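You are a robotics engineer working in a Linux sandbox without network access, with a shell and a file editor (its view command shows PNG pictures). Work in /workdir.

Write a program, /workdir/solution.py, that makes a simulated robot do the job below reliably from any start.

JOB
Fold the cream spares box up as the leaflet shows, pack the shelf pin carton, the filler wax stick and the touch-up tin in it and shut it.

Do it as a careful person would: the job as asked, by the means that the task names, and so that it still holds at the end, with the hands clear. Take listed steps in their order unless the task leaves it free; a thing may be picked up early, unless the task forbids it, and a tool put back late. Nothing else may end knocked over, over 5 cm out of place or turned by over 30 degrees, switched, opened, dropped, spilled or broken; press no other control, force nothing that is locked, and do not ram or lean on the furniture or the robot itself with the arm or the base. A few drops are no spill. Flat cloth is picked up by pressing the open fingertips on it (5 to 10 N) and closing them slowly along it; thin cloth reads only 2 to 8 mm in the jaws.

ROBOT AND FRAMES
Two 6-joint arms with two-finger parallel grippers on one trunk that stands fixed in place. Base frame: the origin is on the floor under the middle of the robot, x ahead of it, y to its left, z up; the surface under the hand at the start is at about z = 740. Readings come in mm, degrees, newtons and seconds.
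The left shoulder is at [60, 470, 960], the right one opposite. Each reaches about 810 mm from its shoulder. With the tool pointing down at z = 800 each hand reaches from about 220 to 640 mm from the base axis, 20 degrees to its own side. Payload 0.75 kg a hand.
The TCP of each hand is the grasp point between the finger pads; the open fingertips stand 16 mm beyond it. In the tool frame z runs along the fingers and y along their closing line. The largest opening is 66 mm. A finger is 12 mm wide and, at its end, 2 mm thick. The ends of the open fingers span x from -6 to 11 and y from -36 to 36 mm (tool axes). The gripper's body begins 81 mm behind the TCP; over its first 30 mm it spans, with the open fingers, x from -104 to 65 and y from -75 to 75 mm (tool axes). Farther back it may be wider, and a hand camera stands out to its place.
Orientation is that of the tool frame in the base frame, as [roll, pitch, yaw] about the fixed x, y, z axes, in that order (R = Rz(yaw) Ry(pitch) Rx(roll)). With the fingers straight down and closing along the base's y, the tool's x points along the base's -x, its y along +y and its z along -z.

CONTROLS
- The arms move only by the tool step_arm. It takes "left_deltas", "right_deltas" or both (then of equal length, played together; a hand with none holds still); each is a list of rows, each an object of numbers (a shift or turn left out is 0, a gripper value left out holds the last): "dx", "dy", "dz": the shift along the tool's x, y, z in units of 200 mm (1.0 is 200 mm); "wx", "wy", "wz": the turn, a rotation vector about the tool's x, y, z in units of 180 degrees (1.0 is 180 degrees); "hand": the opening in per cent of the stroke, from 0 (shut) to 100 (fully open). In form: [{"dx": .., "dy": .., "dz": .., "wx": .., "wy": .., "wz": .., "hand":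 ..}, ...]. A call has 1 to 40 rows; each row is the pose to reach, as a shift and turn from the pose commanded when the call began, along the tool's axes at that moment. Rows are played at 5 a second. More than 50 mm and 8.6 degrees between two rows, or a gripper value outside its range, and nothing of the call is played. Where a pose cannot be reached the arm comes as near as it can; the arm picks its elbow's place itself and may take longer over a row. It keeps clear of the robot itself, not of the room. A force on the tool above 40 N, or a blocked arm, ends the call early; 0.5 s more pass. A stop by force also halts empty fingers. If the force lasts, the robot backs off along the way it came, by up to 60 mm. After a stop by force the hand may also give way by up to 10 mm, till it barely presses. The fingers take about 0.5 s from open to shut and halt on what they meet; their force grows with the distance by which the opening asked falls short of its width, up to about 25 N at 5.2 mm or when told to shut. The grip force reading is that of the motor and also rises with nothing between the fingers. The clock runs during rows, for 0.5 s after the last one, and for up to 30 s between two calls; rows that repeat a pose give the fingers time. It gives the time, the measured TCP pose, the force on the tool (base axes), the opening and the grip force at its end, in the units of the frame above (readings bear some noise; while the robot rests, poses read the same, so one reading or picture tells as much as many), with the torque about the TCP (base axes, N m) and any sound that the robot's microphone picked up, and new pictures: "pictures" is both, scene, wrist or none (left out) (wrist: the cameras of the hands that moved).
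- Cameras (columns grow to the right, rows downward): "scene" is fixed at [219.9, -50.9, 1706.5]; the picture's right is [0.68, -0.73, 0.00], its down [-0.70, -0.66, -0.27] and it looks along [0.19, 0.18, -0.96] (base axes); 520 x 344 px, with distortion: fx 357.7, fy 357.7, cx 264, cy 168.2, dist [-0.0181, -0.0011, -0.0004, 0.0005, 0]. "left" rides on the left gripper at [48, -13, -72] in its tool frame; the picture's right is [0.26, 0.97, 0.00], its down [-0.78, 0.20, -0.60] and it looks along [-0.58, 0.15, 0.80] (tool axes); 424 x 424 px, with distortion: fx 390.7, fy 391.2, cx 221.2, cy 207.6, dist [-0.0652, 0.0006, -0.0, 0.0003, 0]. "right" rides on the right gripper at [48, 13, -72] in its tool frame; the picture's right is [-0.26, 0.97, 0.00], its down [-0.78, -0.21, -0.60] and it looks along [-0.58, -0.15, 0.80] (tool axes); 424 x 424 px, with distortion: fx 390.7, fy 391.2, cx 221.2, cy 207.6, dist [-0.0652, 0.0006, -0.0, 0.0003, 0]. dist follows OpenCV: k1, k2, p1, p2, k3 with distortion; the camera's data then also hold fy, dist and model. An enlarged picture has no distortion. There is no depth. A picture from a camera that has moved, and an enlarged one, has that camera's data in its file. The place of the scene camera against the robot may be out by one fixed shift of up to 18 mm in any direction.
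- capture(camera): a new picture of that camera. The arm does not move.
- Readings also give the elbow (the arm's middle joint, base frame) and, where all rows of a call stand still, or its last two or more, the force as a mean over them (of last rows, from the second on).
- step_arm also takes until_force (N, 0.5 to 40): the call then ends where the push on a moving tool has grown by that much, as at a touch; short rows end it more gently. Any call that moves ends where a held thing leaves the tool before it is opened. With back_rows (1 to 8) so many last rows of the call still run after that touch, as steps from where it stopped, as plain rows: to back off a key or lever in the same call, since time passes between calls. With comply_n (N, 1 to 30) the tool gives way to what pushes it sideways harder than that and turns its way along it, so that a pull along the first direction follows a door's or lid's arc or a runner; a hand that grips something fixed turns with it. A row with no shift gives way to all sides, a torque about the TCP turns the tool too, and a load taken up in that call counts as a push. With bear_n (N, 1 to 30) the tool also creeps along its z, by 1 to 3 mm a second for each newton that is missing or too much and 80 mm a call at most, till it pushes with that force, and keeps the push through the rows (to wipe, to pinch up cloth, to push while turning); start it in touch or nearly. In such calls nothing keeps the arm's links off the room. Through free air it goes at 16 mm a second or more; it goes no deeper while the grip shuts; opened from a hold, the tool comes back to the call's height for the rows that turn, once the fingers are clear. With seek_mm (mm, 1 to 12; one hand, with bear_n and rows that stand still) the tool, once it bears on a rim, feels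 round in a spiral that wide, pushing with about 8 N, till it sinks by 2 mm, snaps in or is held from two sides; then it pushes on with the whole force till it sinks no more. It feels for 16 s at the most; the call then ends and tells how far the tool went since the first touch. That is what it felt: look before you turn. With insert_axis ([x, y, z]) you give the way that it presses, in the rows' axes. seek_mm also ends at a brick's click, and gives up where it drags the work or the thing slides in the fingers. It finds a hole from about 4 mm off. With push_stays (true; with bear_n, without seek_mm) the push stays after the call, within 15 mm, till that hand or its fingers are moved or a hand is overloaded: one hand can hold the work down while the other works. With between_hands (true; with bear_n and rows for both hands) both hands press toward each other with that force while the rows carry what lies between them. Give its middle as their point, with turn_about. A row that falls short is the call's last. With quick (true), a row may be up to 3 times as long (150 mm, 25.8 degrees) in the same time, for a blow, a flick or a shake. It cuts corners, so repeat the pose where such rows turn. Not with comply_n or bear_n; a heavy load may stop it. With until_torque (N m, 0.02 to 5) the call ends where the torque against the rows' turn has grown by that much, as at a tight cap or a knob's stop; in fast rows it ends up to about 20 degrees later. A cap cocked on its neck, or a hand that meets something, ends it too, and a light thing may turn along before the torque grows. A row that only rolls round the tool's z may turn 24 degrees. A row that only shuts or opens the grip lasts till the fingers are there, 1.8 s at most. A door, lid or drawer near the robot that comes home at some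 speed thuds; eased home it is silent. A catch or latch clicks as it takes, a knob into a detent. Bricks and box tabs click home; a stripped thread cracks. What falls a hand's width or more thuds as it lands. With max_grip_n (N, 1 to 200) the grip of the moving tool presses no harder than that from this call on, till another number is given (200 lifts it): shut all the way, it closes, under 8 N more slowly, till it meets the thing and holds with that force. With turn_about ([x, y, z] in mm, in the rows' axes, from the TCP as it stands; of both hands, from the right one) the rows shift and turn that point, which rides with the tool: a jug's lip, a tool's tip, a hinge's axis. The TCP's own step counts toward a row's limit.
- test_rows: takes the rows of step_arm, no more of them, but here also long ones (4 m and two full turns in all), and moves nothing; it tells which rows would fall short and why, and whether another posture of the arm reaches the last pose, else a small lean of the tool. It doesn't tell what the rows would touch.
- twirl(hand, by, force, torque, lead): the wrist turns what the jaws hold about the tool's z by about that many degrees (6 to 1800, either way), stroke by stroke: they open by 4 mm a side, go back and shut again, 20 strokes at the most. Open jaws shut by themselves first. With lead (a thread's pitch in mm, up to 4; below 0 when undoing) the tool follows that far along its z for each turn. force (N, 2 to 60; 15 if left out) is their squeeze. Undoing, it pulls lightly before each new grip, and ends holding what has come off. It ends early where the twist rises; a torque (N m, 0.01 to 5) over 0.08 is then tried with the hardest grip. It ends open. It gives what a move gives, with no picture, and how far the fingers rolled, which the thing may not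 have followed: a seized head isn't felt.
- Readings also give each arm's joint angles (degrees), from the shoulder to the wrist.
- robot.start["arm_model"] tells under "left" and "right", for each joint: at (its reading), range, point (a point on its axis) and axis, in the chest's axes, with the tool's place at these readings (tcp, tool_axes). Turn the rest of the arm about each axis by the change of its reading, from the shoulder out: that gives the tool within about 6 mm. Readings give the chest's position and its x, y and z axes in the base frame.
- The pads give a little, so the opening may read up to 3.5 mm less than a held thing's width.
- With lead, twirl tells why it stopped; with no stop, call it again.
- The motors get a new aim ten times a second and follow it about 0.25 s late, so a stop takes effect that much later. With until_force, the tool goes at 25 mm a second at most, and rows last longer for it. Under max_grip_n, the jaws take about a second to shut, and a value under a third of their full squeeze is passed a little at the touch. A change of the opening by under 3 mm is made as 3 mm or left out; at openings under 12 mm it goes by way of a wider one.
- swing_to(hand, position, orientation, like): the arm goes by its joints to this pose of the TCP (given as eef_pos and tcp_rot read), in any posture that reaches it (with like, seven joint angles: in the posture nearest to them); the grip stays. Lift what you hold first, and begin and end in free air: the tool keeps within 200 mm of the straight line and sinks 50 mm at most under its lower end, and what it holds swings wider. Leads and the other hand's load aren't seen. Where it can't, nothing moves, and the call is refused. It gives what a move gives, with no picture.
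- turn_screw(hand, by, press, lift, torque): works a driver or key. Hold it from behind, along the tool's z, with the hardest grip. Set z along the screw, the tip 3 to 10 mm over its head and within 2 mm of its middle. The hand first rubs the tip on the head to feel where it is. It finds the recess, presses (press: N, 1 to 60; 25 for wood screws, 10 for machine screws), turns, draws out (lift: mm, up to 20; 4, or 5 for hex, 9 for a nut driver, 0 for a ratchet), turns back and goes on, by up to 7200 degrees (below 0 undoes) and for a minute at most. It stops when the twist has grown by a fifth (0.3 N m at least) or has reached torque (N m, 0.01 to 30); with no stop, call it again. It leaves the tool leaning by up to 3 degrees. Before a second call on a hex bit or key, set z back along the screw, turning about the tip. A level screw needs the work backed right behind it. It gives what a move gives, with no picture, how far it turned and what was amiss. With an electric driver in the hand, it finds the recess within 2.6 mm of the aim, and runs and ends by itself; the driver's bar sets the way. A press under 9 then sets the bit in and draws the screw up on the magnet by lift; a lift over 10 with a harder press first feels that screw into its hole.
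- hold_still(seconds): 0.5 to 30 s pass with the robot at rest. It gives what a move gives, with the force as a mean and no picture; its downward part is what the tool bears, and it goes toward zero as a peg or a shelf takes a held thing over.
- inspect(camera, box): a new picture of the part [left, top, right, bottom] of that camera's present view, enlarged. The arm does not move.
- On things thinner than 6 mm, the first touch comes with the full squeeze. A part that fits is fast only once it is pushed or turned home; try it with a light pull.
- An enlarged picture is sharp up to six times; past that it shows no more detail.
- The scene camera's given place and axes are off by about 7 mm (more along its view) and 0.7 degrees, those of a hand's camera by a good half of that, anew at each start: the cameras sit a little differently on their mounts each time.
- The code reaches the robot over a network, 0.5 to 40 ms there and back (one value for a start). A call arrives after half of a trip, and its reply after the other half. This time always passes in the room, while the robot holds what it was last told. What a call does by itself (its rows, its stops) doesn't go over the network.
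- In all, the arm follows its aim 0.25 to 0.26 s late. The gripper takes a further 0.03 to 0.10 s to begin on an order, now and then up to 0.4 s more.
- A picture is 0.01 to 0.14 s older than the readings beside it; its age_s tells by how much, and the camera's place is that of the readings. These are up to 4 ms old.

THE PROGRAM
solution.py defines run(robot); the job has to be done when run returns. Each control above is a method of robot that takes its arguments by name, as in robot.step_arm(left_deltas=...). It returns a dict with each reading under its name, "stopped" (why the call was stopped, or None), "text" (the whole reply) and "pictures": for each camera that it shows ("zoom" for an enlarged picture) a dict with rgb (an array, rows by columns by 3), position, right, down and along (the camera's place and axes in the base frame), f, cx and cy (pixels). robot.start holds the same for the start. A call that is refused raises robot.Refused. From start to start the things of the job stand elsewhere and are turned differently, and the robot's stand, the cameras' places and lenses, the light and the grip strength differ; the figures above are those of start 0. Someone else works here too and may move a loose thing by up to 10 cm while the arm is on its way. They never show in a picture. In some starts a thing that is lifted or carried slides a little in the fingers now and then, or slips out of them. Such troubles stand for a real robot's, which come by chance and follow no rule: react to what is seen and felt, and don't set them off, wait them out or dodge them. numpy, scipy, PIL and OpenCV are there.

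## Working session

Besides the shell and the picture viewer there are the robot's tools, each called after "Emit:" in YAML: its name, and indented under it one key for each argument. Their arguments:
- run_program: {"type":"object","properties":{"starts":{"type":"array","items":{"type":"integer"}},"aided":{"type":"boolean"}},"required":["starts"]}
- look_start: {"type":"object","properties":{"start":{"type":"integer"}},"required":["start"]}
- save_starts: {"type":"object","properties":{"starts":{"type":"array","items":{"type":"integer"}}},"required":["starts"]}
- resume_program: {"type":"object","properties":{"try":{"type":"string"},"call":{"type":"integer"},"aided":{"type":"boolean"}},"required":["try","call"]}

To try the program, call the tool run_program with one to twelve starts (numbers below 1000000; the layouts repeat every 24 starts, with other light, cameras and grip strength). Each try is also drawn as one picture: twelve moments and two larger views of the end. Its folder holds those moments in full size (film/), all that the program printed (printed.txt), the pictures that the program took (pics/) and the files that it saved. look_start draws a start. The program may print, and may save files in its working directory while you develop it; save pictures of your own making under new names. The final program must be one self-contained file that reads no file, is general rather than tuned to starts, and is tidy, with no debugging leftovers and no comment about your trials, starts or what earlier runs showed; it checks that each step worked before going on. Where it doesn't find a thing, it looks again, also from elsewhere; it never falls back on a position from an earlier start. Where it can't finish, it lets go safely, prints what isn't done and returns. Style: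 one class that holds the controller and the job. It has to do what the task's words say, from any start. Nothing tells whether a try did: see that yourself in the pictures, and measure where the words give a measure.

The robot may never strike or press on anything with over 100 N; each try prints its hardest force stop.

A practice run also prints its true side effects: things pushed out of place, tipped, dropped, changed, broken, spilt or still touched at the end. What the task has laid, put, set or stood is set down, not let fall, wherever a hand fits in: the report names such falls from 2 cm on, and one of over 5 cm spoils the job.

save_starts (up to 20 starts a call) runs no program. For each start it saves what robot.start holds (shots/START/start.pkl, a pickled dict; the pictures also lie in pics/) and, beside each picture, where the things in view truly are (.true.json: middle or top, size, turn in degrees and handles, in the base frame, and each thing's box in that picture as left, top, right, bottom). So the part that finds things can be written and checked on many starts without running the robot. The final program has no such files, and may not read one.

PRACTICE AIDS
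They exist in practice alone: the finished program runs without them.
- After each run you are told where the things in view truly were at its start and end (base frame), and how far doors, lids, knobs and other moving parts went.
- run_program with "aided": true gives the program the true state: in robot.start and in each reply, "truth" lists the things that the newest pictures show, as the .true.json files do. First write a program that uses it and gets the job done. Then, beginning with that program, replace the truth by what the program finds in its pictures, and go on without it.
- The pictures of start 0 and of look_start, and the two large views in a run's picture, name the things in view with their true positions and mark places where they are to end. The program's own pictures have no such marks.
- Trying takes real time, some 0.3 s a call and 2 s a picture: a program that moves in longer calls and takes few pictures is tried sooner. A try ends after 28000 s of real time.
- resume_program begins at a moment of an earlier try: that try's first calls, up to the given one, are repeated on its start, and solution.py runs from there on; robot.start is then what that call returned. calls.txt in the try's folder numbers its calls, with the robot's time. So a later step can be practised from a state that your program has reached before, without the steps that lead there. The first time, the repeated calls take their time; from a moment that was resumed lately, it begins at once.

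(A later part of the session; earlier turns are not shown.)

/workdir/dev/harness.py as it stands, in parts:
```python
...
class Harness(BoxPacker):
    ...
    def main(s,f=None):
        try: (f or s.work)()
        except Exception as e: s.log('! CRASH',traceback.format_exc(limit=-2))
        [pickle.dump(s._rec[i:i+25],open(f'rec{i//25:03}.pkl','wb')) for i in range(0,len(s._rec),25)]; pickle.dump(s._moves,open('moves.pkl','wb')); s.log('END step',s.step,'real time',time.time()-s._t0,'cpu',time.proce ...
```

```bash
cd /workdir && cat > solution.py <<'E'
import sys; sys.path.insert(0,'/workdir/dev')
from harness import *
def run(robot):
    Harness(robot).main()
E
cp solution.py dev/stub.py; cat dev/parts/1_arm.py dev/parts/2_box.py
```

```text
import re
from contextlib import contextmanager, suppress
from functools import partial
from itertools import combinations, product

import cv2
import numpy as np
from scipy.ndimage import map_coordinates
from scipy.optimize import least_squares
from scipy.spatial import cKDTree
from scipy.spatial.transform import Rotation

inv = np.linalg.inv
norm = np.linalg.norm
SIDE = {"left": -1, "right": 1}
OTHER = {"left": "right", "right": "left"}
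TABLE = 740.0
CARD = 2.8
X, Y, Z = np.eye(3)


def vec(*values):
    return np.array(values, float)


def unit(v):
    return np.asarray(v, float) / norm(v)


def turn(axis, degrees):
    x, y, z = unit(axis)
    k = np.array([[0, -z, y], [z, 0, -x], [-y, x, 0]])
    a = np.radians(degrees)
    return np.eye(3) + np.sin(a) * k + (1 - np.cos(a)) * k @ k


def rotvec(matrix):
    return Rotation.from_matrix(matrix).as_rotvec(degrees=True)


def axes(z, x):
    """The rotation with this z axis whose x axis lies nearest to x."""
    z = unit(z)
    x = unit(np.asarray(x, float) - z * np.dot(x, z))
    return np.c_[x, np.cross(z, x), z]


def pose(position=(0, 0, 0), rotation=np.eye(3)):
    t = np.eye(4)
    t[:3, :3], t[:3, 3] = rotation, position
    return t


def apply(t, points):
    return np.asarray(points, float) @ t[:3, :3].T + t[:3, 3]


def nudge(t, step):
    """t shifted (mm) and turned (degrees) in its own axes."""
    return t @ pose(step[:3], Rotation.from_rotvec(step[3:], degrees=True).as_matrix())


def blend(a, b, share):
    spin = Rotation.from_rotvec(share * rotvec(a[:3, :3].T @ b[:3, :3]), degrees=True)
    return pose(a[:3, 3] + share * (b[:3, 3] - a[:3, 3]), a[:3, :3] @ spin.as_matrix())


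def lattice(low, high, step):
    lines = [np.linspace(a, b, int(np.ceil((b - a) / step)) + 1) for a, b in zip(low, high)]
    return np.stack(np.meshgrid(*lines), -1).reshape(-1, 3)


def within(outline, points):
    """Which points lie inside the polygon, seen along z."""
    a, b, p = outline[:, None, :2], np.roll(outline, -1, 0)[:, None, :2], points[None, :, :2]
    spans = (a[..., 1] > p[..., 1]) != (b[..., 1] > p[..., 1])
    crossing = a[..., 0] + (p[..., 1] - a[..., 1]) * (b[..., 0] - a[..., 0]) / (b[..., 1] - a[..., 1] + 1e-9)
    return (spans & (p[..., 0] < crossing)).sum(0) % 2 == 1


# ---- arm
TIP = pose((2.95, 0, 16.5))
FLANGE = np.array([[0, 0, 1], [0, 1, 0], [-1, 0, 0.0]])
UPPER, FORE, HAND = vec(59.55, 0, 300), 300.0, 199.7
JOINT_LOW = vec(-175, -104, 2, -175, -105, -175)
JOINT_HIGH = vec(175, 70, 178, 175, 126, 175)
SAG = vec(0, 0.16, 0.18, 0.9, 0.55, 0)
STICTION = vec(0.24, 0.1, 0.16, 0.12, 0.14, 0.33)
LOAD_STICTION = vec(0, 0.095, 0.085, 0, 0, 0)
SOFTNESS = vec(0.67, 0.235, 0.225, 0.8, 0.62, 4.0)
# How far off these may be: the joints' readings, the hand camera's place and turn, the tilt of the arm's foot.
ARM_ERRORS = vec(1.5, 0.5, 0.7, 3, 3, 3, 6, 6, 8, 0.4, 0.4, 0.4, 0.4, 0.4)


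def shoulder(hand):
    return vec(60, -470 * SIDE[hand], 960)


def linkage(hand, joints):
    """The TCP's pose, and a point and the axis of each joint."""
    g = SIDE[hand]
    s = shoulder(hand)
    r1 = turn(Z, g * joints[0])
    r2 = r1 @ turn(Y, joints[1])
    r3 = r2 @ turn(Y, joints[2] - 90)
    r4 = r3 @ turn(X, g * joints[3])
    r5 = r4 @ turn(Y, joints[4])
    r6 = r5 @ turn(X, g * joints[5])
    elbow = s + r2 @ UPPER
    wrist = elbow + FORE * r3[:, 0]
    return (pose(wrist + HAND * r6[:, 0], r6 @ FLANGE),
            np.array([s, s, elbow, wrist, wrist, wrist]),
            np.array([g * Z, r1[:, 1], r1[:, 1], g * r3[:, 0], r4[:, 1], g * r5[:, 0]]))


def forward(hand, joints):
    return linkage(hand, joints)[0]


def stretch(hand, tcp):
    return norm(tcp[:3, 3] - HAND * tcp[:3, 2] - shoulder(hand))


def solve(hand, tcp, near=None):
    """Joint angles for a TCP pose: the wrist posture nearest to near, else bent forward."""
    g = SIDE[hand]
    w = tcp[:3, 3] - HAND * tcp[:3, 2] - shoulder(hand)
    upper, crank = norm(UPPER), np.arctan2(UPPER[0], UPPER[2])
    bend = np.arccos(np.clip((w @ w - upper ** 2 - FORE ** 2) / (2 * upper * FORE), -1, 1))
    lean = np.arctan2(norm(w[:2]), w[2]) - np.arctan2(FORE * np.sin(bend), upper + FORE * np.cos(bend))
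    q1, q2, q3 = np.degrees([np.arctan2(w[1], w[0]), lean - crank, bend + crank])
    m = (turn(Z, q1) @ turn(Y, q2 + q3 - 90)).T @ tcp[:3, :3] @ FLANGE.T
    options = [np.r_[g * q1, q2, q3, np.degrees([g * np.arctan2(f * m[1, 0], -f * m[2, 0]),
                                                 f * np.arccos(np.clip(m[0, 0], -1, 1)),
                                                 g * np.arctan2(f * m[0, 1], f * m[0, 2])])] for f in (1, -1)]
    if near is None:
        return options[0]
    return min(options, key=lambda q: norm((q - near + 180) % 360 - 180))


def weight_torque(hand, joints):
    """The torque that the arm's own weight puts on each joint."""
    tcp, points, joint_axes = linkage(hand, joints)
    torque = np.zeros(6)
    for mass, centre, count in ((0.75, apply(tcp, (-12, 0, -125)), 6), (0.75, (points[2] + points[3]) / 2, 3),
                                (0.8, 0.3 * points[1] + 0.7 * points[2], 2)):
        torque[:count] += (joint_axes * np.cross(centre - points, -9.81e-3 * mass * Z)).sum(1)[:count]
    return torque


def point(heading, elevation, roll=0.0):
    """Tool axes: fingers pointing along heading (degrees from u) and down by elevation; at roll 0 the camera is underneath."""
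    return turn(Z, heading) @ turn(Y, elevation - 90) @ axes(-Z, -X) @ turn(Z, roll)


def lean(hand, heading, elevation, roll=0.0):
    """Tool axes as point gives them for the left hand, mirrored for the right."""
    return point(heading, elevation, roll) if hand == "left" else point(180 - heading, elevation, -roll)


def delta(step, opening):
    values = np.r_[step[:3, 3] / 200, rotvec(step[:3, :3]) / 180, np.clip(opening / 0.66, 0, 100)]
    return dict(zip(("dx", "dy", "dz", "wx", "wy", "wz", "hand"), values.tolist()))


def finger_corner(opening, finger, depth, across, outer):
    """A point on one of a finger's four long edges, depth mm behind its end, in the tool frame."""
    return vec(2.95 + across * (5.1 + 0.264 * depth),
               finger * (opening / 2 + 0.16 + (1.1 + 0.225 * depth if outer else 0.052 * depth)), 16.5 - depth)


def finger_edges(opening):
    rows = []
    for finger in (-1, 1):
        for across, outer, dark in ((-1, False, X), (1, True, -finger * Y)):
            for depth in np.linspace(2, 22, 8):
                point = finger_corner(opening, finger, depth, across, outer)
                rows.append([point, unit(finger_corner(opening, finger, 0, across, outer) - point), dark])
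        rows += [[finger_corner(opening, finger, 0, across, False), X, -Z] for across in np.linspace(-0.7, 0.7, 5)]
    return np.array(rows)


def finger_points(opening, depths=(0, 1, 2, 3)):
    """Points on the edges of both fingers at these depths behind their ends, from the fingertips' frame."""
    return np.array([finger_corner(opening + 1.0 * outer, finger, depth, across, outer) - TIP[:3, 3]
                     for finger in (-1, 1) for across in (-1, 1) for outer in (0, 1) for depth in depths])


def standing(place, rotation, opening=0.0):
    """The fingertip pose whose lowest point is as high as place."""
    return pose(place - Z * (finger_points(opening) @ rotation[2]).min(), rotation)


GRIPPER_BODY = np.vstack([lattice((-21, -75, -128), (15, 75, -97), 12), lattice((-107, -28, -142), (62, 28, -92), 12)])


# ---- blank
HALF_OUTLINE = [
    (5.5, -106), (9, -109.5), (10.7, -115), (91, -115), (91, -113.3), (115.5, -111.5), (140.3, -97.5), (140.3, -61),
    (136.5, -57.5), (136.5, -55.6), (155.5, -55.6), (155.5, -51.6), (220.7, -48.4), (220.7, -38.7), (223.7, -37),
    (223.7, -19.7), (220.7, -18), (220.7, 18), (223.7, 19.7), (223.7, 37), (220.7, 38.7), (220.7, 48.4), (155.5, 51.6),
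    (155.5, 55.6), (136.5, 55.6), (136.5, 57.5), (140.3, 61), (140.3, 97.5), (115.5, 111.5), (91, 113.3), (91, 119.5),
    (100, 123.5), (108, 129.5), (116.5, 138), (125, 149), (134.4, 162.5), (134.4, 195.3), (83, 213.5), (83, 220.3),
    (77.8, 220.3), (77.8, 253), (76.5, 261), (71.5, 269), (64, 273.8), (56, 275.2)]
OUTLINE = np.array(HALF_OUTLINE + [(-u, v) for u, v in HALF_OUTLINE[::-1]])
SLOTS = [np.array([(u - 2.3, v - 11.3), (u - 2.3, v + 11.3), (u + 2.3, v + 11.3), (u + 2.3, v - 11.3)])
         for u in (-87, 87) for v in (-28.3, 28.3)]


def edge_samples(polygons, height, step=3.0):
    """Rows of (point, tangent, direction toward the dark side) along the polygons' longer edges."""
    rows = []
    for polygon in polygons:
        for a, b in zip(polygon, np.roll(polygon, -1, 0)):
            length = norm(b - a)
            if length < 7 or abs(a[0]) > 222:
                continue
            t = (b - a) / length
            count = max(int((length - 2) / step), 1)
            for s in 1.5 + (np.arange(count) + 0.5) / count * (length - 3):
                rows.append([[*(a + s * t), height], [*t, 0], [t[1], -t[0], 0]])
    return np.array(rows)


BLANK_EDGES = edge_samples([OUTLINE] + SLOTS, CARD)


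def flap(parent, hinge, heading, outline):
    """A panel: its parent, its frame when flat (x away from the crease, z inward) and its outline in that frame."""
    frame = pose((*hinge, CARD / 2), turn(Z, heading))
    corners = apply(inv(frame), [(u, v, CARD / 2) for u, v in outline])
    return parent, frame, corners if cv2.contourArea(corners[:, :2].astype(np.float32), True) > 0 else corners[::-1]


def mirrored(half):
    return half + [(-u, v) for u, v in half[::-1]]


def build_panels():
    panels = {
        "base": flap(None, (0, 0), 0, mirrored([(93.3, -54), (93.3, 54)])),
        "front wall": flap("base", (0, -54), -90, mirrored([(5.5, -106), (10.7, -115), (89.9, -115), (89.9, -54)])),
        "back wall": flap("base", (0, 54), 90, mirrored([(89.9, 54), (89.9, 115)])),
        "lid": flap("back wall", (0, 115), 90, mirrored([(82, 115), (82, 219.4)])),
        "tuck flap": flap("lid", (0, 219.4), 90,
                          mirrored([(77.8, 219.4), (77.8, 253), (76.5, 261), (71.5, 269), (64, 273.8), (56, 275.2)]))}
    ear = [(89.9, 57.5), (136.5, 57.5), (140.3, 61), (140.3, 97.5), (115.5, 111.5), (89.9, 113.3)]
    wing = [(82, 117), (91, 119.5), (100, 123.5), (108, 129.5), (116.5, 138), (125, 149), (134.4, 162.5),
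            (134.4, 195.3), (82, 213.8)]
    for side, g in SIDE.items():
        for name, parent, hinge, outline in (
                ("front ear", "front wall", (89.9, -54), [(u, -v) for u, v in ear]),
                ("back ear", "back wall", (89.9, 54), ear),
                ("lid wing", "lid", (82, 179), wing),
                ("outer wall", "base", (93.3, 0), [(93.3, -55.6), (154.25, -55.6), (154.25, 55.6), (93.3, 55.6)]),
                ("wall top", side + " outer wall", (154.25, 0),
                 [(154.25, -51.6), (161.15, -51.4), (161.15, 51.4), (154.25, 51.6)]),
                ("inner wall", side + " wall top", (161.15, 0),
                 [(161.15, -51.4), (220.7, -48.4), (220.7, 48.4), (161.15, 51.4)])):
            panels[f"{side} {name}"] = flap(parent, (g * hinge[0], hinge[1]), 90 - 90 * g,
                                            [(g * u, v) for u, v in outline])
    return panels


def outline_points(outline, step=15):
    return np.vstack([np.linspace(a, b, int(norm(b - a) / step) + 1, endpoint=False)
                      for a, b in zip(outline, np.roll(outline, -1, 0))])


PANELS = build_panels()
HINGES = {name: inv(PANELS[parent][1]) @ flat for name, (parent, flat, _) in PANELS.items() if parent}
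RIMS = {name: outline_points(outline) for name, (_, _, outline) in PANELS.items()}


def panel_poses(angles):
    """Each panel's frame in the box's frame, with the creases bent by these angles."""
    poses = {"base": PANELS["base"][1]}
    for name, hinge in HINGES.items():
        angle = np.radians(angles.get(name, 0))
        c, s = np.cos(angle), np.sin(angle)
        poses[name] = poses[PANELS[name][0]] @ hinge @ [[c, 0, -s, 0], [0, 1, 0, 0], [s, 0, c, 0], [0, 0, 0, 1]]
    return poses


def panel_pose(name, angles):
    return panel_poses(angles)[name]


def panel_length(name):
    return PANELS[name][2][:, 0].max()


def touch(edge, rotation, overlap=8.0, face=-1, opening=0.0):
    """The fingertip pose that meets a panel's outer (-1) or inner (1) face, reaching overlap mm past its edge."""
    points = finger_points(opening, (0, overlap))
    local = points @ rotation.T @ edge[:3, :3]
    gap = face * local[:, 2]
    out = np.average(local[:, 0] + points[:, 2], weights=np.exp(gap.min() - gap)) + overlap
    return pose(apply(edge, (-out, 0, face * (CARD / 2 - gap.min()))), rotation)


def rim(name, along=0.0, angles=None):
    """The frame of a point on a panel's free edge, as a function of its crease's angle."""
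    return lambda angle: panel_pose(name, {**(angles or {}), name: angle}) @ pose((panel_length(name), along, 0))


def crease_force(name, angle, lever):
    """About how hard a flap pushes back, lever mm from its crease, while it is being folded."""
    outline = PANELS[name][2]
    return np.ptp(outline[outline[:, 0] < 1, 1]) * (1.3 * np.tanh(angle / 10) + 0.005 * angle) / lever


def side_angles(side, outer, rolled):
    """A side's three creases, with the two at its top sharing the angle rolled."""
    return {side + " outer wall": outer, side + " wall top": rolled / 2, side + " inner wall": rolled / 2}


TRAY = {"front wall": 89, "back wall": 89,
        **{f"{side} {name}": 90 for side in SIDE for name in ("front ear", "back ear", "outer wall", "wall top", "inner wall")}}


def panel_points(name):
    outline = PANELS[name][2]
    points = lattice(outline.min(0) + vec(0.1, 0.1, 0), outline.max(0) - vec(0.1, 0.1, 0), 5)
    return points[within(outline, points)]


def square(x):
    """The box's frame when it lies square, x mm ahead of the robot."""
    return pose((x, 0, TABLE), turn(Z, -90))


FLAT_X, FRONT_X, TRAY_X = 296, 412, 350
GATE = 270

# ---- things to pack: size, place across the box, and colour on top
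THINGS = {"shelf pin carton": (vec(62, 40, 18), -44, "blue"), "filler wax stick": (vec(72, 20, 17), -4, "cream"),
          "touch-up tin": (vec(49, 49, 20), 40, "green")}


def is_round(name):
    return THINGS[name][0][0] == THINGS[name][0][1]


def thing_points(name):
    size = THINGS[name][0]
    points = lattice(size * vec(-0.5, -0.5, 0), size * vec(0.5, 0.5, 1), 5)
    if is_round(name):
        points[:, :2] /= np.maximum(2 * norm(points[:, :2], axis=1, keepdims=True) / size[0], 1)
    return points
```

```bash
cd /workdir && cat dev/parts/3_pictures.py dev/parts/4_control.py
```

```text
# ---- pictures
def camera_pose(picture):
    return pose(picture["position"], axes(picture["along"], picture["right"]))


def project(picture, camera, points):
    local = apply(inv(camera), points)
    depth = np.maximum(local[..., 2], 1.0)
    x, y = local[..., 0] / depth, local[..., 1] / depth
    if "dist" in picture:
        k1, k2, p1, p2, _ = picture["dist"]
        r = np.minimum(x * x + y * y, 1.5)
        gain = 1 + k1 * r + k2 * r * r
        xy, xx, yy = np.clip([x * y, x * x, y * y], -1.5, 1.5)
        x, y = x * gain + 2 * p1 * xy + p2 * (r + 2 * xx), y * gain + p1 * (r + 2 * yy) + 2 * p2 * xy
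    return np.stack([picture["f"] * x + picture["cx"], picture.get("fy", picture["f"]) * y + picture["cy"]], -1)


def sample(image, pixels, **options):
    return map_coordinates(image, [pixels[..., 1], pixels[..., 0]], **{"order": 1, "mode": "nearest", **options})


def grey(picture, blur=0.8):
    return cv2.GaussianBlur(picture["rgb"][..., 1].astype(np.float32), (0, 0), blur)


def split_level(values):
    """Otsu's threshold, and the contrast between its two classes."""
    level, _ = cv2.threshold(values.astype(np.uint8).reshape(-1, 1), 0, 255, cv2.THRESH_OTSU)
    bright = values > level + 1
    if bright.all() or not bright.any():
        return level, 0.0
    return level, values[bright].mean() - values[~bright].mean()


def find_edges(picture, image, camera, edges, reach, least, hidden=None):
    """For each edge sample: the nearest strong bright-to-dark step, its normal and whether there is one."""
    at = project(picture, camera, edges[:, 0])
    along = project(picture, camera, edges[:, 0] + 0.2 * edges[:, 1]) - at
    normal = np.c_[-along[:, 1], along[:, 0]] / (norm(along, axis=1)[:, None] + 1e-9)
    normal *= np.sign(((project(picture, camera, edges[:, 0] + 0.2 * edges[:, 2]) - at) * normal).sum(1))[:, None]
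    offsets = np.arange(-reach - 1.5, reach + 1.51, 0.5)
    lines = at[:, None] + offsets[None, :, None] * normal[:, None]
    values = sample(image, lines)
    drop, offsets = values[:, :-2] - values[:, 2:], offsets[1:-1]
    hidden = np.zeros(image.shape, np.uint8) if hidden is None else hidden.astype(np.uint8)
    usable = np.where(sample(hidden, lines, order=0, mode="constant", cval=1)[:, 1:-1] > 0, 0, drop)
    row = np.arange(len(edges))
    k = np.clip((usable * (1 - 0.5 * abs(offsets) / (reach + 1))).argmax(1), 2, len(offsets) - 3)
    k += np.stack([drop[row, k - 1], drop[row, k], drop[row, k + 1]], 1).argmax(1) - 1
    a, b, c = drop[row, k - 1], drop[row, k], drop[row, k + 1]
    shift = offsets[k] + 0.5 * np.clip(0.5 * (a - c) / (a - 2 * b + c - 1e-6), -1, 1)
    inside = (at > 3).all(1) & (at < np.array(image.shape[::-1]) - 4).all(1)
    return at + shift[:, None] * normal, normal, inside & (usable[row, k] > least) & (b >= a) & (b >= c)


def refine_camera(picture, camera, hidden, reaches):
    """The camera's pose fitted to the flat blank's edges, and its information matrix if enough of them agree."""
    image, edges = grey(picture), BLANK_EDGES
    _, contrast = split_level(image[~hidden])
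    for reach in reaches:
        target, normal, ok = find_edges(picture, image, camera, edges, reach, 0.12 * contrast, hidden)
        if ok.sum() < 20:
            return camera, None

        def misfit(c):
            return ((project(picture, c, edges[ok, 0]) - target[ok]) * normal[ok]).sum(1)

        for i in range(4):
            error = misfit(camera)
            slope = np.stack([(misfit(nudge(camera, 0.01 * e)) - error) / 0.01 for e in np.eye(6)], 1)
            weight = 1 / (1 + (error / max(reach / (3 + 2 * i), 0.4)) ** 2)
            information = slope.T @ (slope * weight[:, None])
            camera = nudge(camera, -np.linalg.solve(information + 0.02 * np.eye(6), slope.T @ (weight * error)))
    agree = abs(error) < 1
    return camera, information if agree.sum() > 100 and agree.mean() > 0.85 else None


def aim_camera(picture, camera, hidden):
    """The camera turned so that the flat blank's shape covers what is bright in the picture."""
    image = grey(picture)
    level, _ = split_level(image[~hidden])
    seen = np.where(hidden, 0, np.where(image > level, 1, -1)).astype(np.float32)
    seen = cv2.resize(seen, None, fx=0.25, fy=0.25, interpolation=cv2.INTER_AREA)
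    margin, best = 24, -np.inf
    outline = edge_samples([OUTLINE], CARD)[:, 0]
    for _ in range(2):
        for rolled in [nudge(camera, vec(0, 0, 0, 0, 0, roll)) for roll in (-6, -3, 0, 3, 6)]:
            shape = -np.ones(np.add(seen.shape, 2 * margin), np.float32)
            pixels = np.clip(project(picture, rolled, outline) / 4 + margin, -2000, 2000)
            cv2.fillPoly(shape, [pixels.round().astype(np.int32)], 1)
            _, score, _, at = cv2.minMaxLoc(cv2.matchTemplate(shape, seen, cv2.TM_CCORR))
            if score > best:
                pan, tilt = np.degrees(4 * (np.array(at) - margin) / picture["f"])
                best, camera = score, nudge(rolled, vec(0, 0, 0, -tilt, pan, 0))
    return camera


def top_view(picture, camera, frame, low, high, step):
    """The picture laid out on the xy plane of frame: rows run along its y, columns along its x."""
    x, y = np.meshgrid(np.arange(low[0], high[0], step), np.arange(low[1], high[1], step))
    pixels = project(picture, camera, apply(frame, np.stack([x, y, 0 * x], -1))).astype(np.float32)
    return cv2.remap(picture["rgb"], pixels[..., 0], pixels[..., 1], cv2.INTER_LINEAR)


def ramp(values, low, high):
    return np.clip((values - low) / (high - low), 0, 1)


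def card_tint(shots):
    """The card's hue in these pictures of the flat blank; inferred from the table's where the card is overexposed."""
    seen = np.vstack([top_view(picture, camera, pose(), (-240, -60), (240, 280), 4).reshape(-1, 3)
                      for picture, camera in shots])
    seen = seen[seen.min(1) > 12]
    hue, bright = seen / seen[:, 1:2], seen[:, 1] > split_level(seen[:, 1])[0]
    if (seen[bright].max(1) > 252).mean() < 0.5:
        return np.median(hue[bright & (seen.max(1) <= 252)], 0)
    return np.median(hue[~bright & (hue[:, 0] > np.percentile(hue[~bright, 0], 25))], 0) / (1.22, 1, 0.94)


def balanced(picture, camera, tint, solids=()):
    """A view: the picture without distortion, with the card's hue made grey and the table's brightness made 75.

    It tells how much each pixel looks like card and like wood, but not where the solids, given as points, cover it.
    """
    lens = np.array([[picture["f"], 0, picture["cx"]], [0, picture.get("fy", picture["f"]), picture["cy"]], [0, 0, 1.0]])
    rgb = cv2.undistort(picture["rgb"], lens, np.array(picture.get("dist", np.zeros(5)), float))
    rgb = np.where(rgb[..., :2].max(2, keepdims=True) > 252, rgb[..., 1:2], rgb / tint)
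    rgb = cv2.GaussianBlur(rgb.astype(np.float32), (0, 0), 1.0)
    table = rgb[rgb[..., 0] > 1.1 * rgb[..., 1] + 2, 1]
    rgb *= 75 / np.median(table) if len(table) > 2000 else 1
    view = {key: picture[key] for key in ("f", "fy", "cx", "cy") if key in picture}
    r, g, b = cv2.split(rgb + 1)
    uncovered = np.ones_like(g)
    for points in solids:
        cv2.fillConvexPoly(uncovered, cv2.convexHull(project(view, camera, points).astype(np.int32)), 0)
    uncovered = cv2.erode(uncovered, np.ones((9, 9)))
    wood = ramp((r - g) / np.clip(g, 35, 110), 0.06, 0.12) * ramp(r / g, 1.04, 1.07)
    return {**view, "rgb": rgb, "lens": lens, "camera": camera, "uncovered": uncovered, "wood": wood * uncovered,
            "card": (1 - wood) * ramp(g, 50, 75) * ramp(b / g, 1.08, 1.04) * uncovered}


def contours(view):
    """Thin lines along the steps in brightness, from 0 to 1 by their strength."""
    level = np.log(view["rgb"][..., 1] + 40)
    dx, dy = cv2.Sobel(level, -1, 1, 0), cv2.Sobel(level, -1, 0, 1)
    lines = cv2.Canny((1000 * dx).astype(np.int16), (1000 * dy).astype(np.int16), 1, 1, L2gradient=True) > 0
    return lines * ramp(cv2.magnitude(dx, dy), 0.08, 0.4) * view["uncovered"]


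FACE, LINE = 1, 2


def sketch(view, box, poses):
    """A drawing of the box as this view shows it, with the flags FACE and LINE."""
    frames = inv(view["camera"]) @ box @ np.array(list(poses.values()))
    rims = [apply(frame, RIMS[name]) for name, frame in zip(poses, frames)]
    distance = (frames[:, :3, 2] * frames[:, :3, 3]).sum(1)
    toward = -np.sign(distance)[:, None] * frames[:, :3, 2]
    height, firsts = np.vstack(rims) @ toward.T + abs(distance), np.cumsum([0, *map(len, rims[:-1])])
    may_hide = (np.maximum.reduceat(height, firsts) > 1.5) & (np.minimum.reduceat(height, firsts).T < -1.5)
    drawing, left = np.zeros(view["wood"].shape, np.uint8), np.ones(len(rims))
    for _ in rims:
        i = (may_hide @ left - 100 * left).argmin()
        left[i] = 0
        if rims[i][:, 2].max() > 10:
            faces = [(rims[i] + side * CARD / 2 * toward[i]) @ view["lens"].T for side in (-1, 1)]
            back, front = [(16 * p[:, :2] / np.maximum(p[:, 2:], 10)).astype(np.int32) for p in faces]
            cv2.polylines(drawing, [back], True, LINE, 2, shift=4)
            cv2.fillPoly(drawing, [front], FACE, shift=4)
            cv2.polylines(drawing, [front], True, FACE | LINE, 2, shift=4)
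    return drawing


def total(image, mask):
    return cv2.mean(image, mask)[0] * cv2.countNonZero(mask)


def climb(score, x, steps):
    """Pattern search for the highest score, along single parameters and along pairs of them."""
    singles = list(np.eye(len(x)))
    pairs = [a + sign * b for a, b in combinations(singles, 2) for sign in (1, -1)]
    best = score(x)
    for step, way, sign in product(steps, singles + pairs + singles, (1, -1)):
        while (value := score(x + sign * step * way)) > best:
            best, x = value, x + sign * step * way
    return x


def fit_box(views, box, angles, names, moved):
    """The box's frame and crease angles that best explain the views, and the share of it on bare table in the first.

    The named creases are searched over their whole range, and so is the frame if the box may have been moved.
    """
    sagging = [name for name, wall, least in (("back wall", "back wall", 20), ("front wall", "front wall", 20),
                                              ("lid", "back wall", 70)) if angles[wall] > least]
    free = list(dict.fromkeys([*names, *sagging]))
    stiffness = np.r_[1, 1, 1, [0.2 if name in names else 10 for name in free]]
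    gear = [1 / 3 if name == "back wall" else 1 / 2 if name == "lid" or "outer" in name else 1 for name in free]
    evidence = [(0.6 * view["card"] - view["wood"], 8 * contours(view)) for view in views]

    def state(x):
        bent = {**angles, **{name: angles[name] + change for name, change in zip(free, x[3:] * gear)}}
        return box @ pose((x[0], x[1], 0), turn(Z, x[2] / 2.5)), {**bent, "lid": min(bent["lid"], 92)}

    def drawings(x):
        frame, bent = state(x)
        poses = panel_poses(bent)
        return [sketch(view, frame, poses) for view in views]

    def score(x):
        return sum(total(faces, drawing & FACE) + total(lines, drawing & LINE)
                   for (faces, lines), drawing in zip(evidence, drawings(x))) - stiffness @ abs(x)

    x = np.zeros(3 + len(free))
    if moved:
        x = max((np.r_[shift, x[3:]] for shift in lattice((-100, -100, -100), (100, 100, 100), 25)), key=score)
        x[:3] = climb(lambda shift: score(np.r_[shift, x[3:]]), x[:3], (12, 6, 3))
    for steps in ((8, 4, 2), (2, 1, 0.5)):
        for i, name in enumerate(names):
            scan = np.arange((-24 - angles[name]) / gear[i], (130 - angles[name]) / gear[i], 2)
            x = max([x] + [np.r_[x[:3 + i], change, x[4 + i:]] for change in scan], key=score)
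        x = climb(score, x, steps)
    wood, card = [views[0][kind][drawings(x)[0] == FACE].sum() for kind in ("wood", "card")]
    return *state(x), (wood + 50) / (wood + card + 50)


def thing_colour(view, colour, boxed):
    """How much each pixel looks like a thing of this colour; on the cream floor of the box, cream shows by its print."""
    r, g, b = cv2.split(view["rgb"] + 1)
    blue = cv2.morphologyEx(ramp((b - r) / (g + 10), 0.35, 0.85), cv2.MORPH_CLOSE, np.ones((7, 7)))
    green = ramp(r / g, 0.96, 0.92) * ramp(b / g, 1.16, 1.1) * ramp(g, 40, 60)
    cream = view["card"] * ramp(g, 80, 110) + ramp(b / g, 0.75, 0.6) * ramp(r / g, 1.15, 1.3)
    if boxed:
        printed = ramp(g / cv2.morphologyEx(g, cv2.MORPH_CLOSE, np.ones((11, 11))), 0.8, 0.6)
        cream = ramp(cv2.blur(printed * (1 - cv2.dilate(np.maximum(blue, green), np.ones((13, 13)))), (15, 15)), 0, 0.25)
    return {"blue": blue, "green": green, "cream": cream * (1 - blue) * (1 - green)}[colour]


def match_thing(view, name, frame, half, hidden=None):
    """A thing's frame within half of frame's origin, and how well it matches; without hidden, it is sought in the box."""
    size, _, colour = THINGS[name]
    own = thing_colour(view, colour, hidden is None)
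    own, ground = (own, np.ones_like(own)) if hidden is None else (own * ~hidden, np.maximum(view["wood"], 0.5 * hidden))
    step, reach = 1.5, 32
    level, corner = frame @ pose(size[2] * (0.6 if colour == "blue" else 0.95) * Z), np.add(half, step * reach)
    flat = top_view({**view, "rgb": np.dstack([own, ground - own])}, view["camera"], level, -corner, corner, step)
    own, ground = cv2.split(cv2.GaussianBlur(flat.astype(np.float32), (0, 0), 1.3))
    grid = np.stack(np.meshgrid(*[step * np.arange(-reach, reach + 1)] * 2), -1)
    best, place = -np.inf, frame
    for yaw in [0] if is_round(name) else range(0, 180, 2):
        if is_round(name):
            outside = norm(grid, axis=-1) - size[0] / 2 + 1.5
        else:
            outside = (abs(grid @ turn(Z, yaw)[:2, :2]) - size[:2] / 2).max(-1)
        inner, outer = [cv2.matchTemplate(image, (shape / shape.sum()).astype(np.float32), cv2.TM_CCORR)
                        for image, shape in ((own, ramp(outside, 0, -2)), (ground, ramp(abs(outside - 7), 7, 4)))]
        _, score, _, at = cv2.minMaxLoc(inner ** 2 * outer)
        if score > best:
            best, place = score, frame @ pose((*(step * np.array(at) - half), 0), turn(Z, yaw))
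    return place, best


class Failed(Exception):
    """A step of the job did not work."""


class BoxPacker:
    def __init__(self, robot):
        self.robot = robot
        self.readings = robot.start
        self.aim = {hand: self.read_tcp(hand) for hand in SIDE}
        self.offset = {hand: np.zeros(6) for hand in SIDE}
        self.tilt = {hand: np.eye(4) for hand in SIDE}
        self.goal = {hand: self.aim[hand] @ TIP for hand in SIDE}
        self.drag = {hand: np.zeros(6) for hand in SIDE}
        self.push = {hand: np.zeros(3) for hand in SIDE}
        self.grip = {hand: 66.0 for hand in SIDE}
        self.mount = {hand: inv(self.aim[hand]) @ camera_pose(robot.start["pictures"][hand]) for hand in SIDE}
        self.tint = {}
        self.scene_fix = np.eye(4)
        self.far = np.inf
        self.box = square(FLAT_X)
        self.angles = dict.fromkeys(list(PANELS)[1:], 0.0)
        self.things = {}
        self.load = {hand: 0.0 for hand in SIDE}
        self.clicks = 0
        self.pressed = set()

    def log(self, *a):  # DEV
        pass  # DEV
    fitted = matched = log  # DEV

    # ---- readings
    def call(self, control, **arguments):
        reply = getattr(self.robot, control)(**arguments)
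        if "left_eef_pos" in reply:
            self.readings = reply
        self.clicks += reply["text"].count("click")
        return reply

    def read_tcp(self, hand):
        rotation = Rotation.from_euler("xyz", self.readings[hand + "_tcp_rot"], degrees=True)
        return pose(self.readings[hand + "_eef_pos"], rotation.as_matrix())

    def joints(self, hand):
        return solve(hand, self.read_tcp(hand), np.delete(self.readings[hand + "_joint angles"], 2))

    def tcp(self, hand):
        return self.tilt[hand] @ forward(hand, self.joints(hand) + self.offset[hand])

    def joints_for(self, hand, tip, near=None):
        return solve(hand, inv(self.tilt[hand]) @ tip @ inv(TIP), near)

    def tip(self, hand):
        """Where the fingertips truly are, in the box's frame."""
        return inv(self.box) @ self.tcp(hand) @ TIP

    def opening(self, hand):
        return self.readings[hand + "_gripper_width"]

    def look(self, camera, points=None):
        """A new picture; given points in the base frame, it is enlarged to just hold them."""
        if points is None:
            self.wait(0.5)
            return self.call("capture", camera=camera)["pictures"][camera]
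        whole = self.robot.start["pictures"][camera]
        pixels, size = project(whole, self.scene_fix @ camera_pose(whole), points), vec(*whole["rgb"].shape[1::-1])
        window = np.r_[np.clip(pixels.min(0) - 12, 0, size - 60), np.clip(pixels.max(0) + 12, 60, size)]
        return self.call("inspect", camera=camera, box=window.astype(int).tolist())["pictures"]["zoom"]

    def view(self, camera, points=None):
        """A balanced picture with its camera's true place; only the scene camera zooms in on the points."""
        if camera in SIDE:
            picture, tcp = self.look(camera), self.tcp(camera)
            fingers = np.split(apply(tcp @ TIP, finger_points(self.opening(camera), (0, 65))), 2)
            return balanced(picture, tcp @ self.mount[camera], self.tint[camera], fingers)
        picture = self.look(camera, points)
        return balanced(picture, self.scene_fix @ camera_pose(picture), self.tint[camera])

    # ---- motion
    def swing(self, hand, tip):
        """By the joints to a fingertip pose in the base frame."""
        joints = self.joints_for(hand, tip)
        aim = forward(hand, joints - self.offset[hand] - SAG * weight_torque(hand, joints))
        self.call("swing_to", hand=hand, position=aim[:3, 3].tolist(), like=np.insert(joints, 2, 0).tolist(),
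                  orientation=Rotation.from_matrix(aim[:3, :3]).as_euler("xyz", degrees=True).tolist())
        self.aim[hand], self.goal[hand], self.drag[hand] = aim, tip, np.zeros(6)

    def aims(self, hand, path):
        """For each row of a path, the TCP pose to command so that the soft joints end up there."""
        joints = self.joints_for(hand, self.goal[hand], self.joints(hand) + self.offset[hand])
        drag = self.drag[hand]
        for tip, push, _ in path:
            before, joints = joints, self.joints_for(hand, tip, joints)
            weight = weight_torque(hand, joints)
            stiction = STICTION + LOAD_STICTION * abs(weight)
            drag = np.clip(drag + 4 * (joints - before), -stiction, stiction)
            _, points, joint_axes = linkage(hand, joints)
            load = (joint_axes * np.cross(tip[:3, 3] - points, push / 1000)).sum(1)
            yield forward(hand, joints - self.offset[hand] - SAG * weight + drag + SOFTNESS * load), drag

    def play(self, paths, **options):
        """Plays rows of (fingertip pose, push, opening) in the base frame."""
        count, first = max(len(path) for path in paths.values()), 0
        while first < count:
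            parts = {hand: [path[min(i, len(path) - 1)] for i in range(first, min(first + 40, count))]
                     for hand, path in paths.items()}
            aims = {hand: list(self.aims(hand, part)) for hand, part in parts.items()}
            reply = self.call("step_arm", **options, **{
                hand + "_deltas": [delta(inv(self.aim[hand]) @ aim, row[2]) for (aim, _), row in zip(aims[hand], part)]
                for hand, part in parts.items()})
            stop = reply["stopped"] or ("a pose was out of reach" if "out of reach" in reply["text"] else "")
            stop_row = re.search(r"row (\d+)", stop)
            played = int(stop_row[1]) if stop_row else min(40, count - first)
            for hand, part in parts.items():
                self.goal[hand], self.push[hand], self.grip[hand] = part[played - 1]
                self.aim[hand], self.drag[hand] = aims[hand][played - 1]
            slipped = any(self.opening(hand) < self.load[hand] - 8 for hand in paths)
            harmless = "left the tool" in stop and not slipped
            for hand in SIDE if "force" in stop else paths if stop else []:
                self.take_aim(hand, self.goal[hand] if harmless else self.tcp(hand) @ TIP)
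            if slipped or stop and not harmless:
                raise Failed("the thing slipped out of the fingers" if slipped else stop)
            first += played

    def take_aim(self, hand, tip):
        """After a stop the commanded pose is unknown; a swing on the spot sets it anew."""
        self.aim[hand], self.goal[hand], self.push[hand] = self.read_tcp(hand), tip, np.zeros(3)
        with suppress(self.robot.Refused):
            self.swing(hand, tip)

    def line(self, hand, *waypoints, speed=150.0, grip=None, push=None):
        """Rows through waypoints in the box's frame; grip and push hold one value for all or one for each."""
        rows = [(self.goal[hand], self.push[hand], self.grip[hand] if grip is None or np.ndim(grip) else grip)]
        pushes = np.broadcast_to(rows[0][1] if push is None else np.array(push) @ self.box[:3, :3].T, (len(waypoints), 3))
        grips = np.broadcast_to(rows[0][2] if grip is None else grip, len(waypoints))
        for waypoint, force, opening in zip(waypoints, pushes, grips):
            (a, pushed, opened), b = rows[-1], self.box @ waypoint
            count = max(5 * norm(b[:3, 3] - a[:3, 3]) / speed, norm(rotvec(a[:3, :3].T @ b[:3, :3])) / 7,
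                        norm(force - pushed) / 2.5, 1)
            for share in np.linspace(0, 1, int(np.ceil(count - 1e-6)) + 1)[1:]:
                rows.append((blend(a, b, share), pushed + share * (force - pushed), opened + share * (opening - opened)))
        return rows[1:]

    def move(self, hand, *waypoints, speed=150.0, grip=None, push=None, **options):
        return self.play({hand: self.line(hand, *waypoints, speed=speed, grip=grip, push=push)}, **options)

    def at(self, hand):
        return inv(self.box) @ self.goal[hand]

    def shift(self, hand, step=(0, 0, 0), **options):
        return self.move(hand, pose(step) @ self.at(hand), **options)

    def wait(self, seconds):
        self.call("hold_still", seconds=seconds)

    def travel(self, hand, tip):
        """The fingertips go straight to a pose while the wrist turns the way its joints allow."""
        start, end = self.goal[hand], self.box @ tip
        a, b = solve(hand, start @ inv(TIP)), solve(hand, end @ inv(TIP))
        way = [pose(start[:3, 3] + s * (end - start)[:3, 3], forward(hand, a + s * (b - a))[:3, :3])
               for s in np.linspace(0, 1, int(norm(b[3:] - a[3:]) / 20) + 3)[1:]]
        self.move(hand, *[inv(self.box) @ t for t in way], speed=220)

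    def gate(self, hand, tip):
        """The pose moved out to this hand's side, where the wrist can turn clear of the box."""
        return pose(SIDE[hand] * max(GATE - SIDE[hand] * tip[0, 3], 0) * X) @ tip

    def hover(self, hand, tip, height=110):
        """Goes to a place above this pose; from rest it comes in sideways, already turned."""
        above, now = pose((*tip[:2, 3], height), tip[:3, :3]), self.at(hand)
        if SIDE[hand] * now[0, 3] > GATE and now[2, 3] > 150:
            self.swing(hand, self.box @ pose(max(100 - height, 0) * Z) @ self.gate(hand, above))
            self.move(hand, above, speed=220)
            return
        if now[2, 3] < height - 5:
            self.shift(hand, (height - now[2, 3]) * Z)
        self.travel(hand, above)

    def park(self, hand):
        """Takes a raised hand out of the scene camera's way."""
        self.swing(hand, pose((330, -450 * SIDE[hand], 990), axes(-Z, -X)))

    def withdraw(self, hand, height=100):
        """Rises, leaves sideways and rests where the hand's camera watches the box."""
        watch = square(TRAY_X) @ pose((320 * SIDE[hand], 20, 230), lean(hand, 0, 72))
        if np.allclose(self.goal[hand], watch):
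            return
        now = self.at(hand)
        above = pose(max(height - now[2, 3], 0) * Z) @ now
        self.move(hand, now, above, self.gate(hand, above), push=0 * Z)
        self.swing(hand, watch)
        if self.grip[hand] < 66:
            self.shift(hand, grip=66)

    def outer_first(self):
        return sorted(SIDE, key=lambda hand: -SIDE[hand] * self.at(hand)[0, 3])

    def rest(self):
        for hand in self.outer_first():
            self.withdraw(hand)

    def let_go(self):
        for hand in self.outer_first():
            try:
                self.shift(hand, push=0 * Z)
                if self.opening(hand) > 0.5:
                    self.shift(hand, grip=min(max(self.opening(hand) + 8, 18), 66), max_grip_n=200)
                self.withdraw(hand, 125)
            except (Failed, self.robot.Refused) as trouble:
                print(f"The {hand} hand could not withdraw: {trouble}")

    def press(self, hand, place, rotation, force=18.0, height=110):
        """Holds the card down with the shut fingertips."""
        tip = standing(place, rotation)
        self.hover(hand, tip, height)
        self.move(hand, self.at(hand), self.at(hand), pose(10 * Z) @ tip, grip=0)
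        for push in (8, force):
            self.move(hand, tip, tip, speed=20, push=[self.push[hand], -push * Z])
            if not -6 < self.tip(hand)[2, 3] - tip[2, 3] < 8 + force - push:
                raise Failed("the fingertips did not meet the card where it was seen")

    def pinch(self, hand, name):
        self.shift(hand, grip=0, max_grip_n=200)
        if not 0.5 < self.opening(hand) < 8:
            raise Failed(f"the fingers missed the {name}")

    def unpress(self, hand):
        self.move(hand, self.at(hand), pose(10 * Z) @ self.at(hand), push=0 * Z, speed=40)
```

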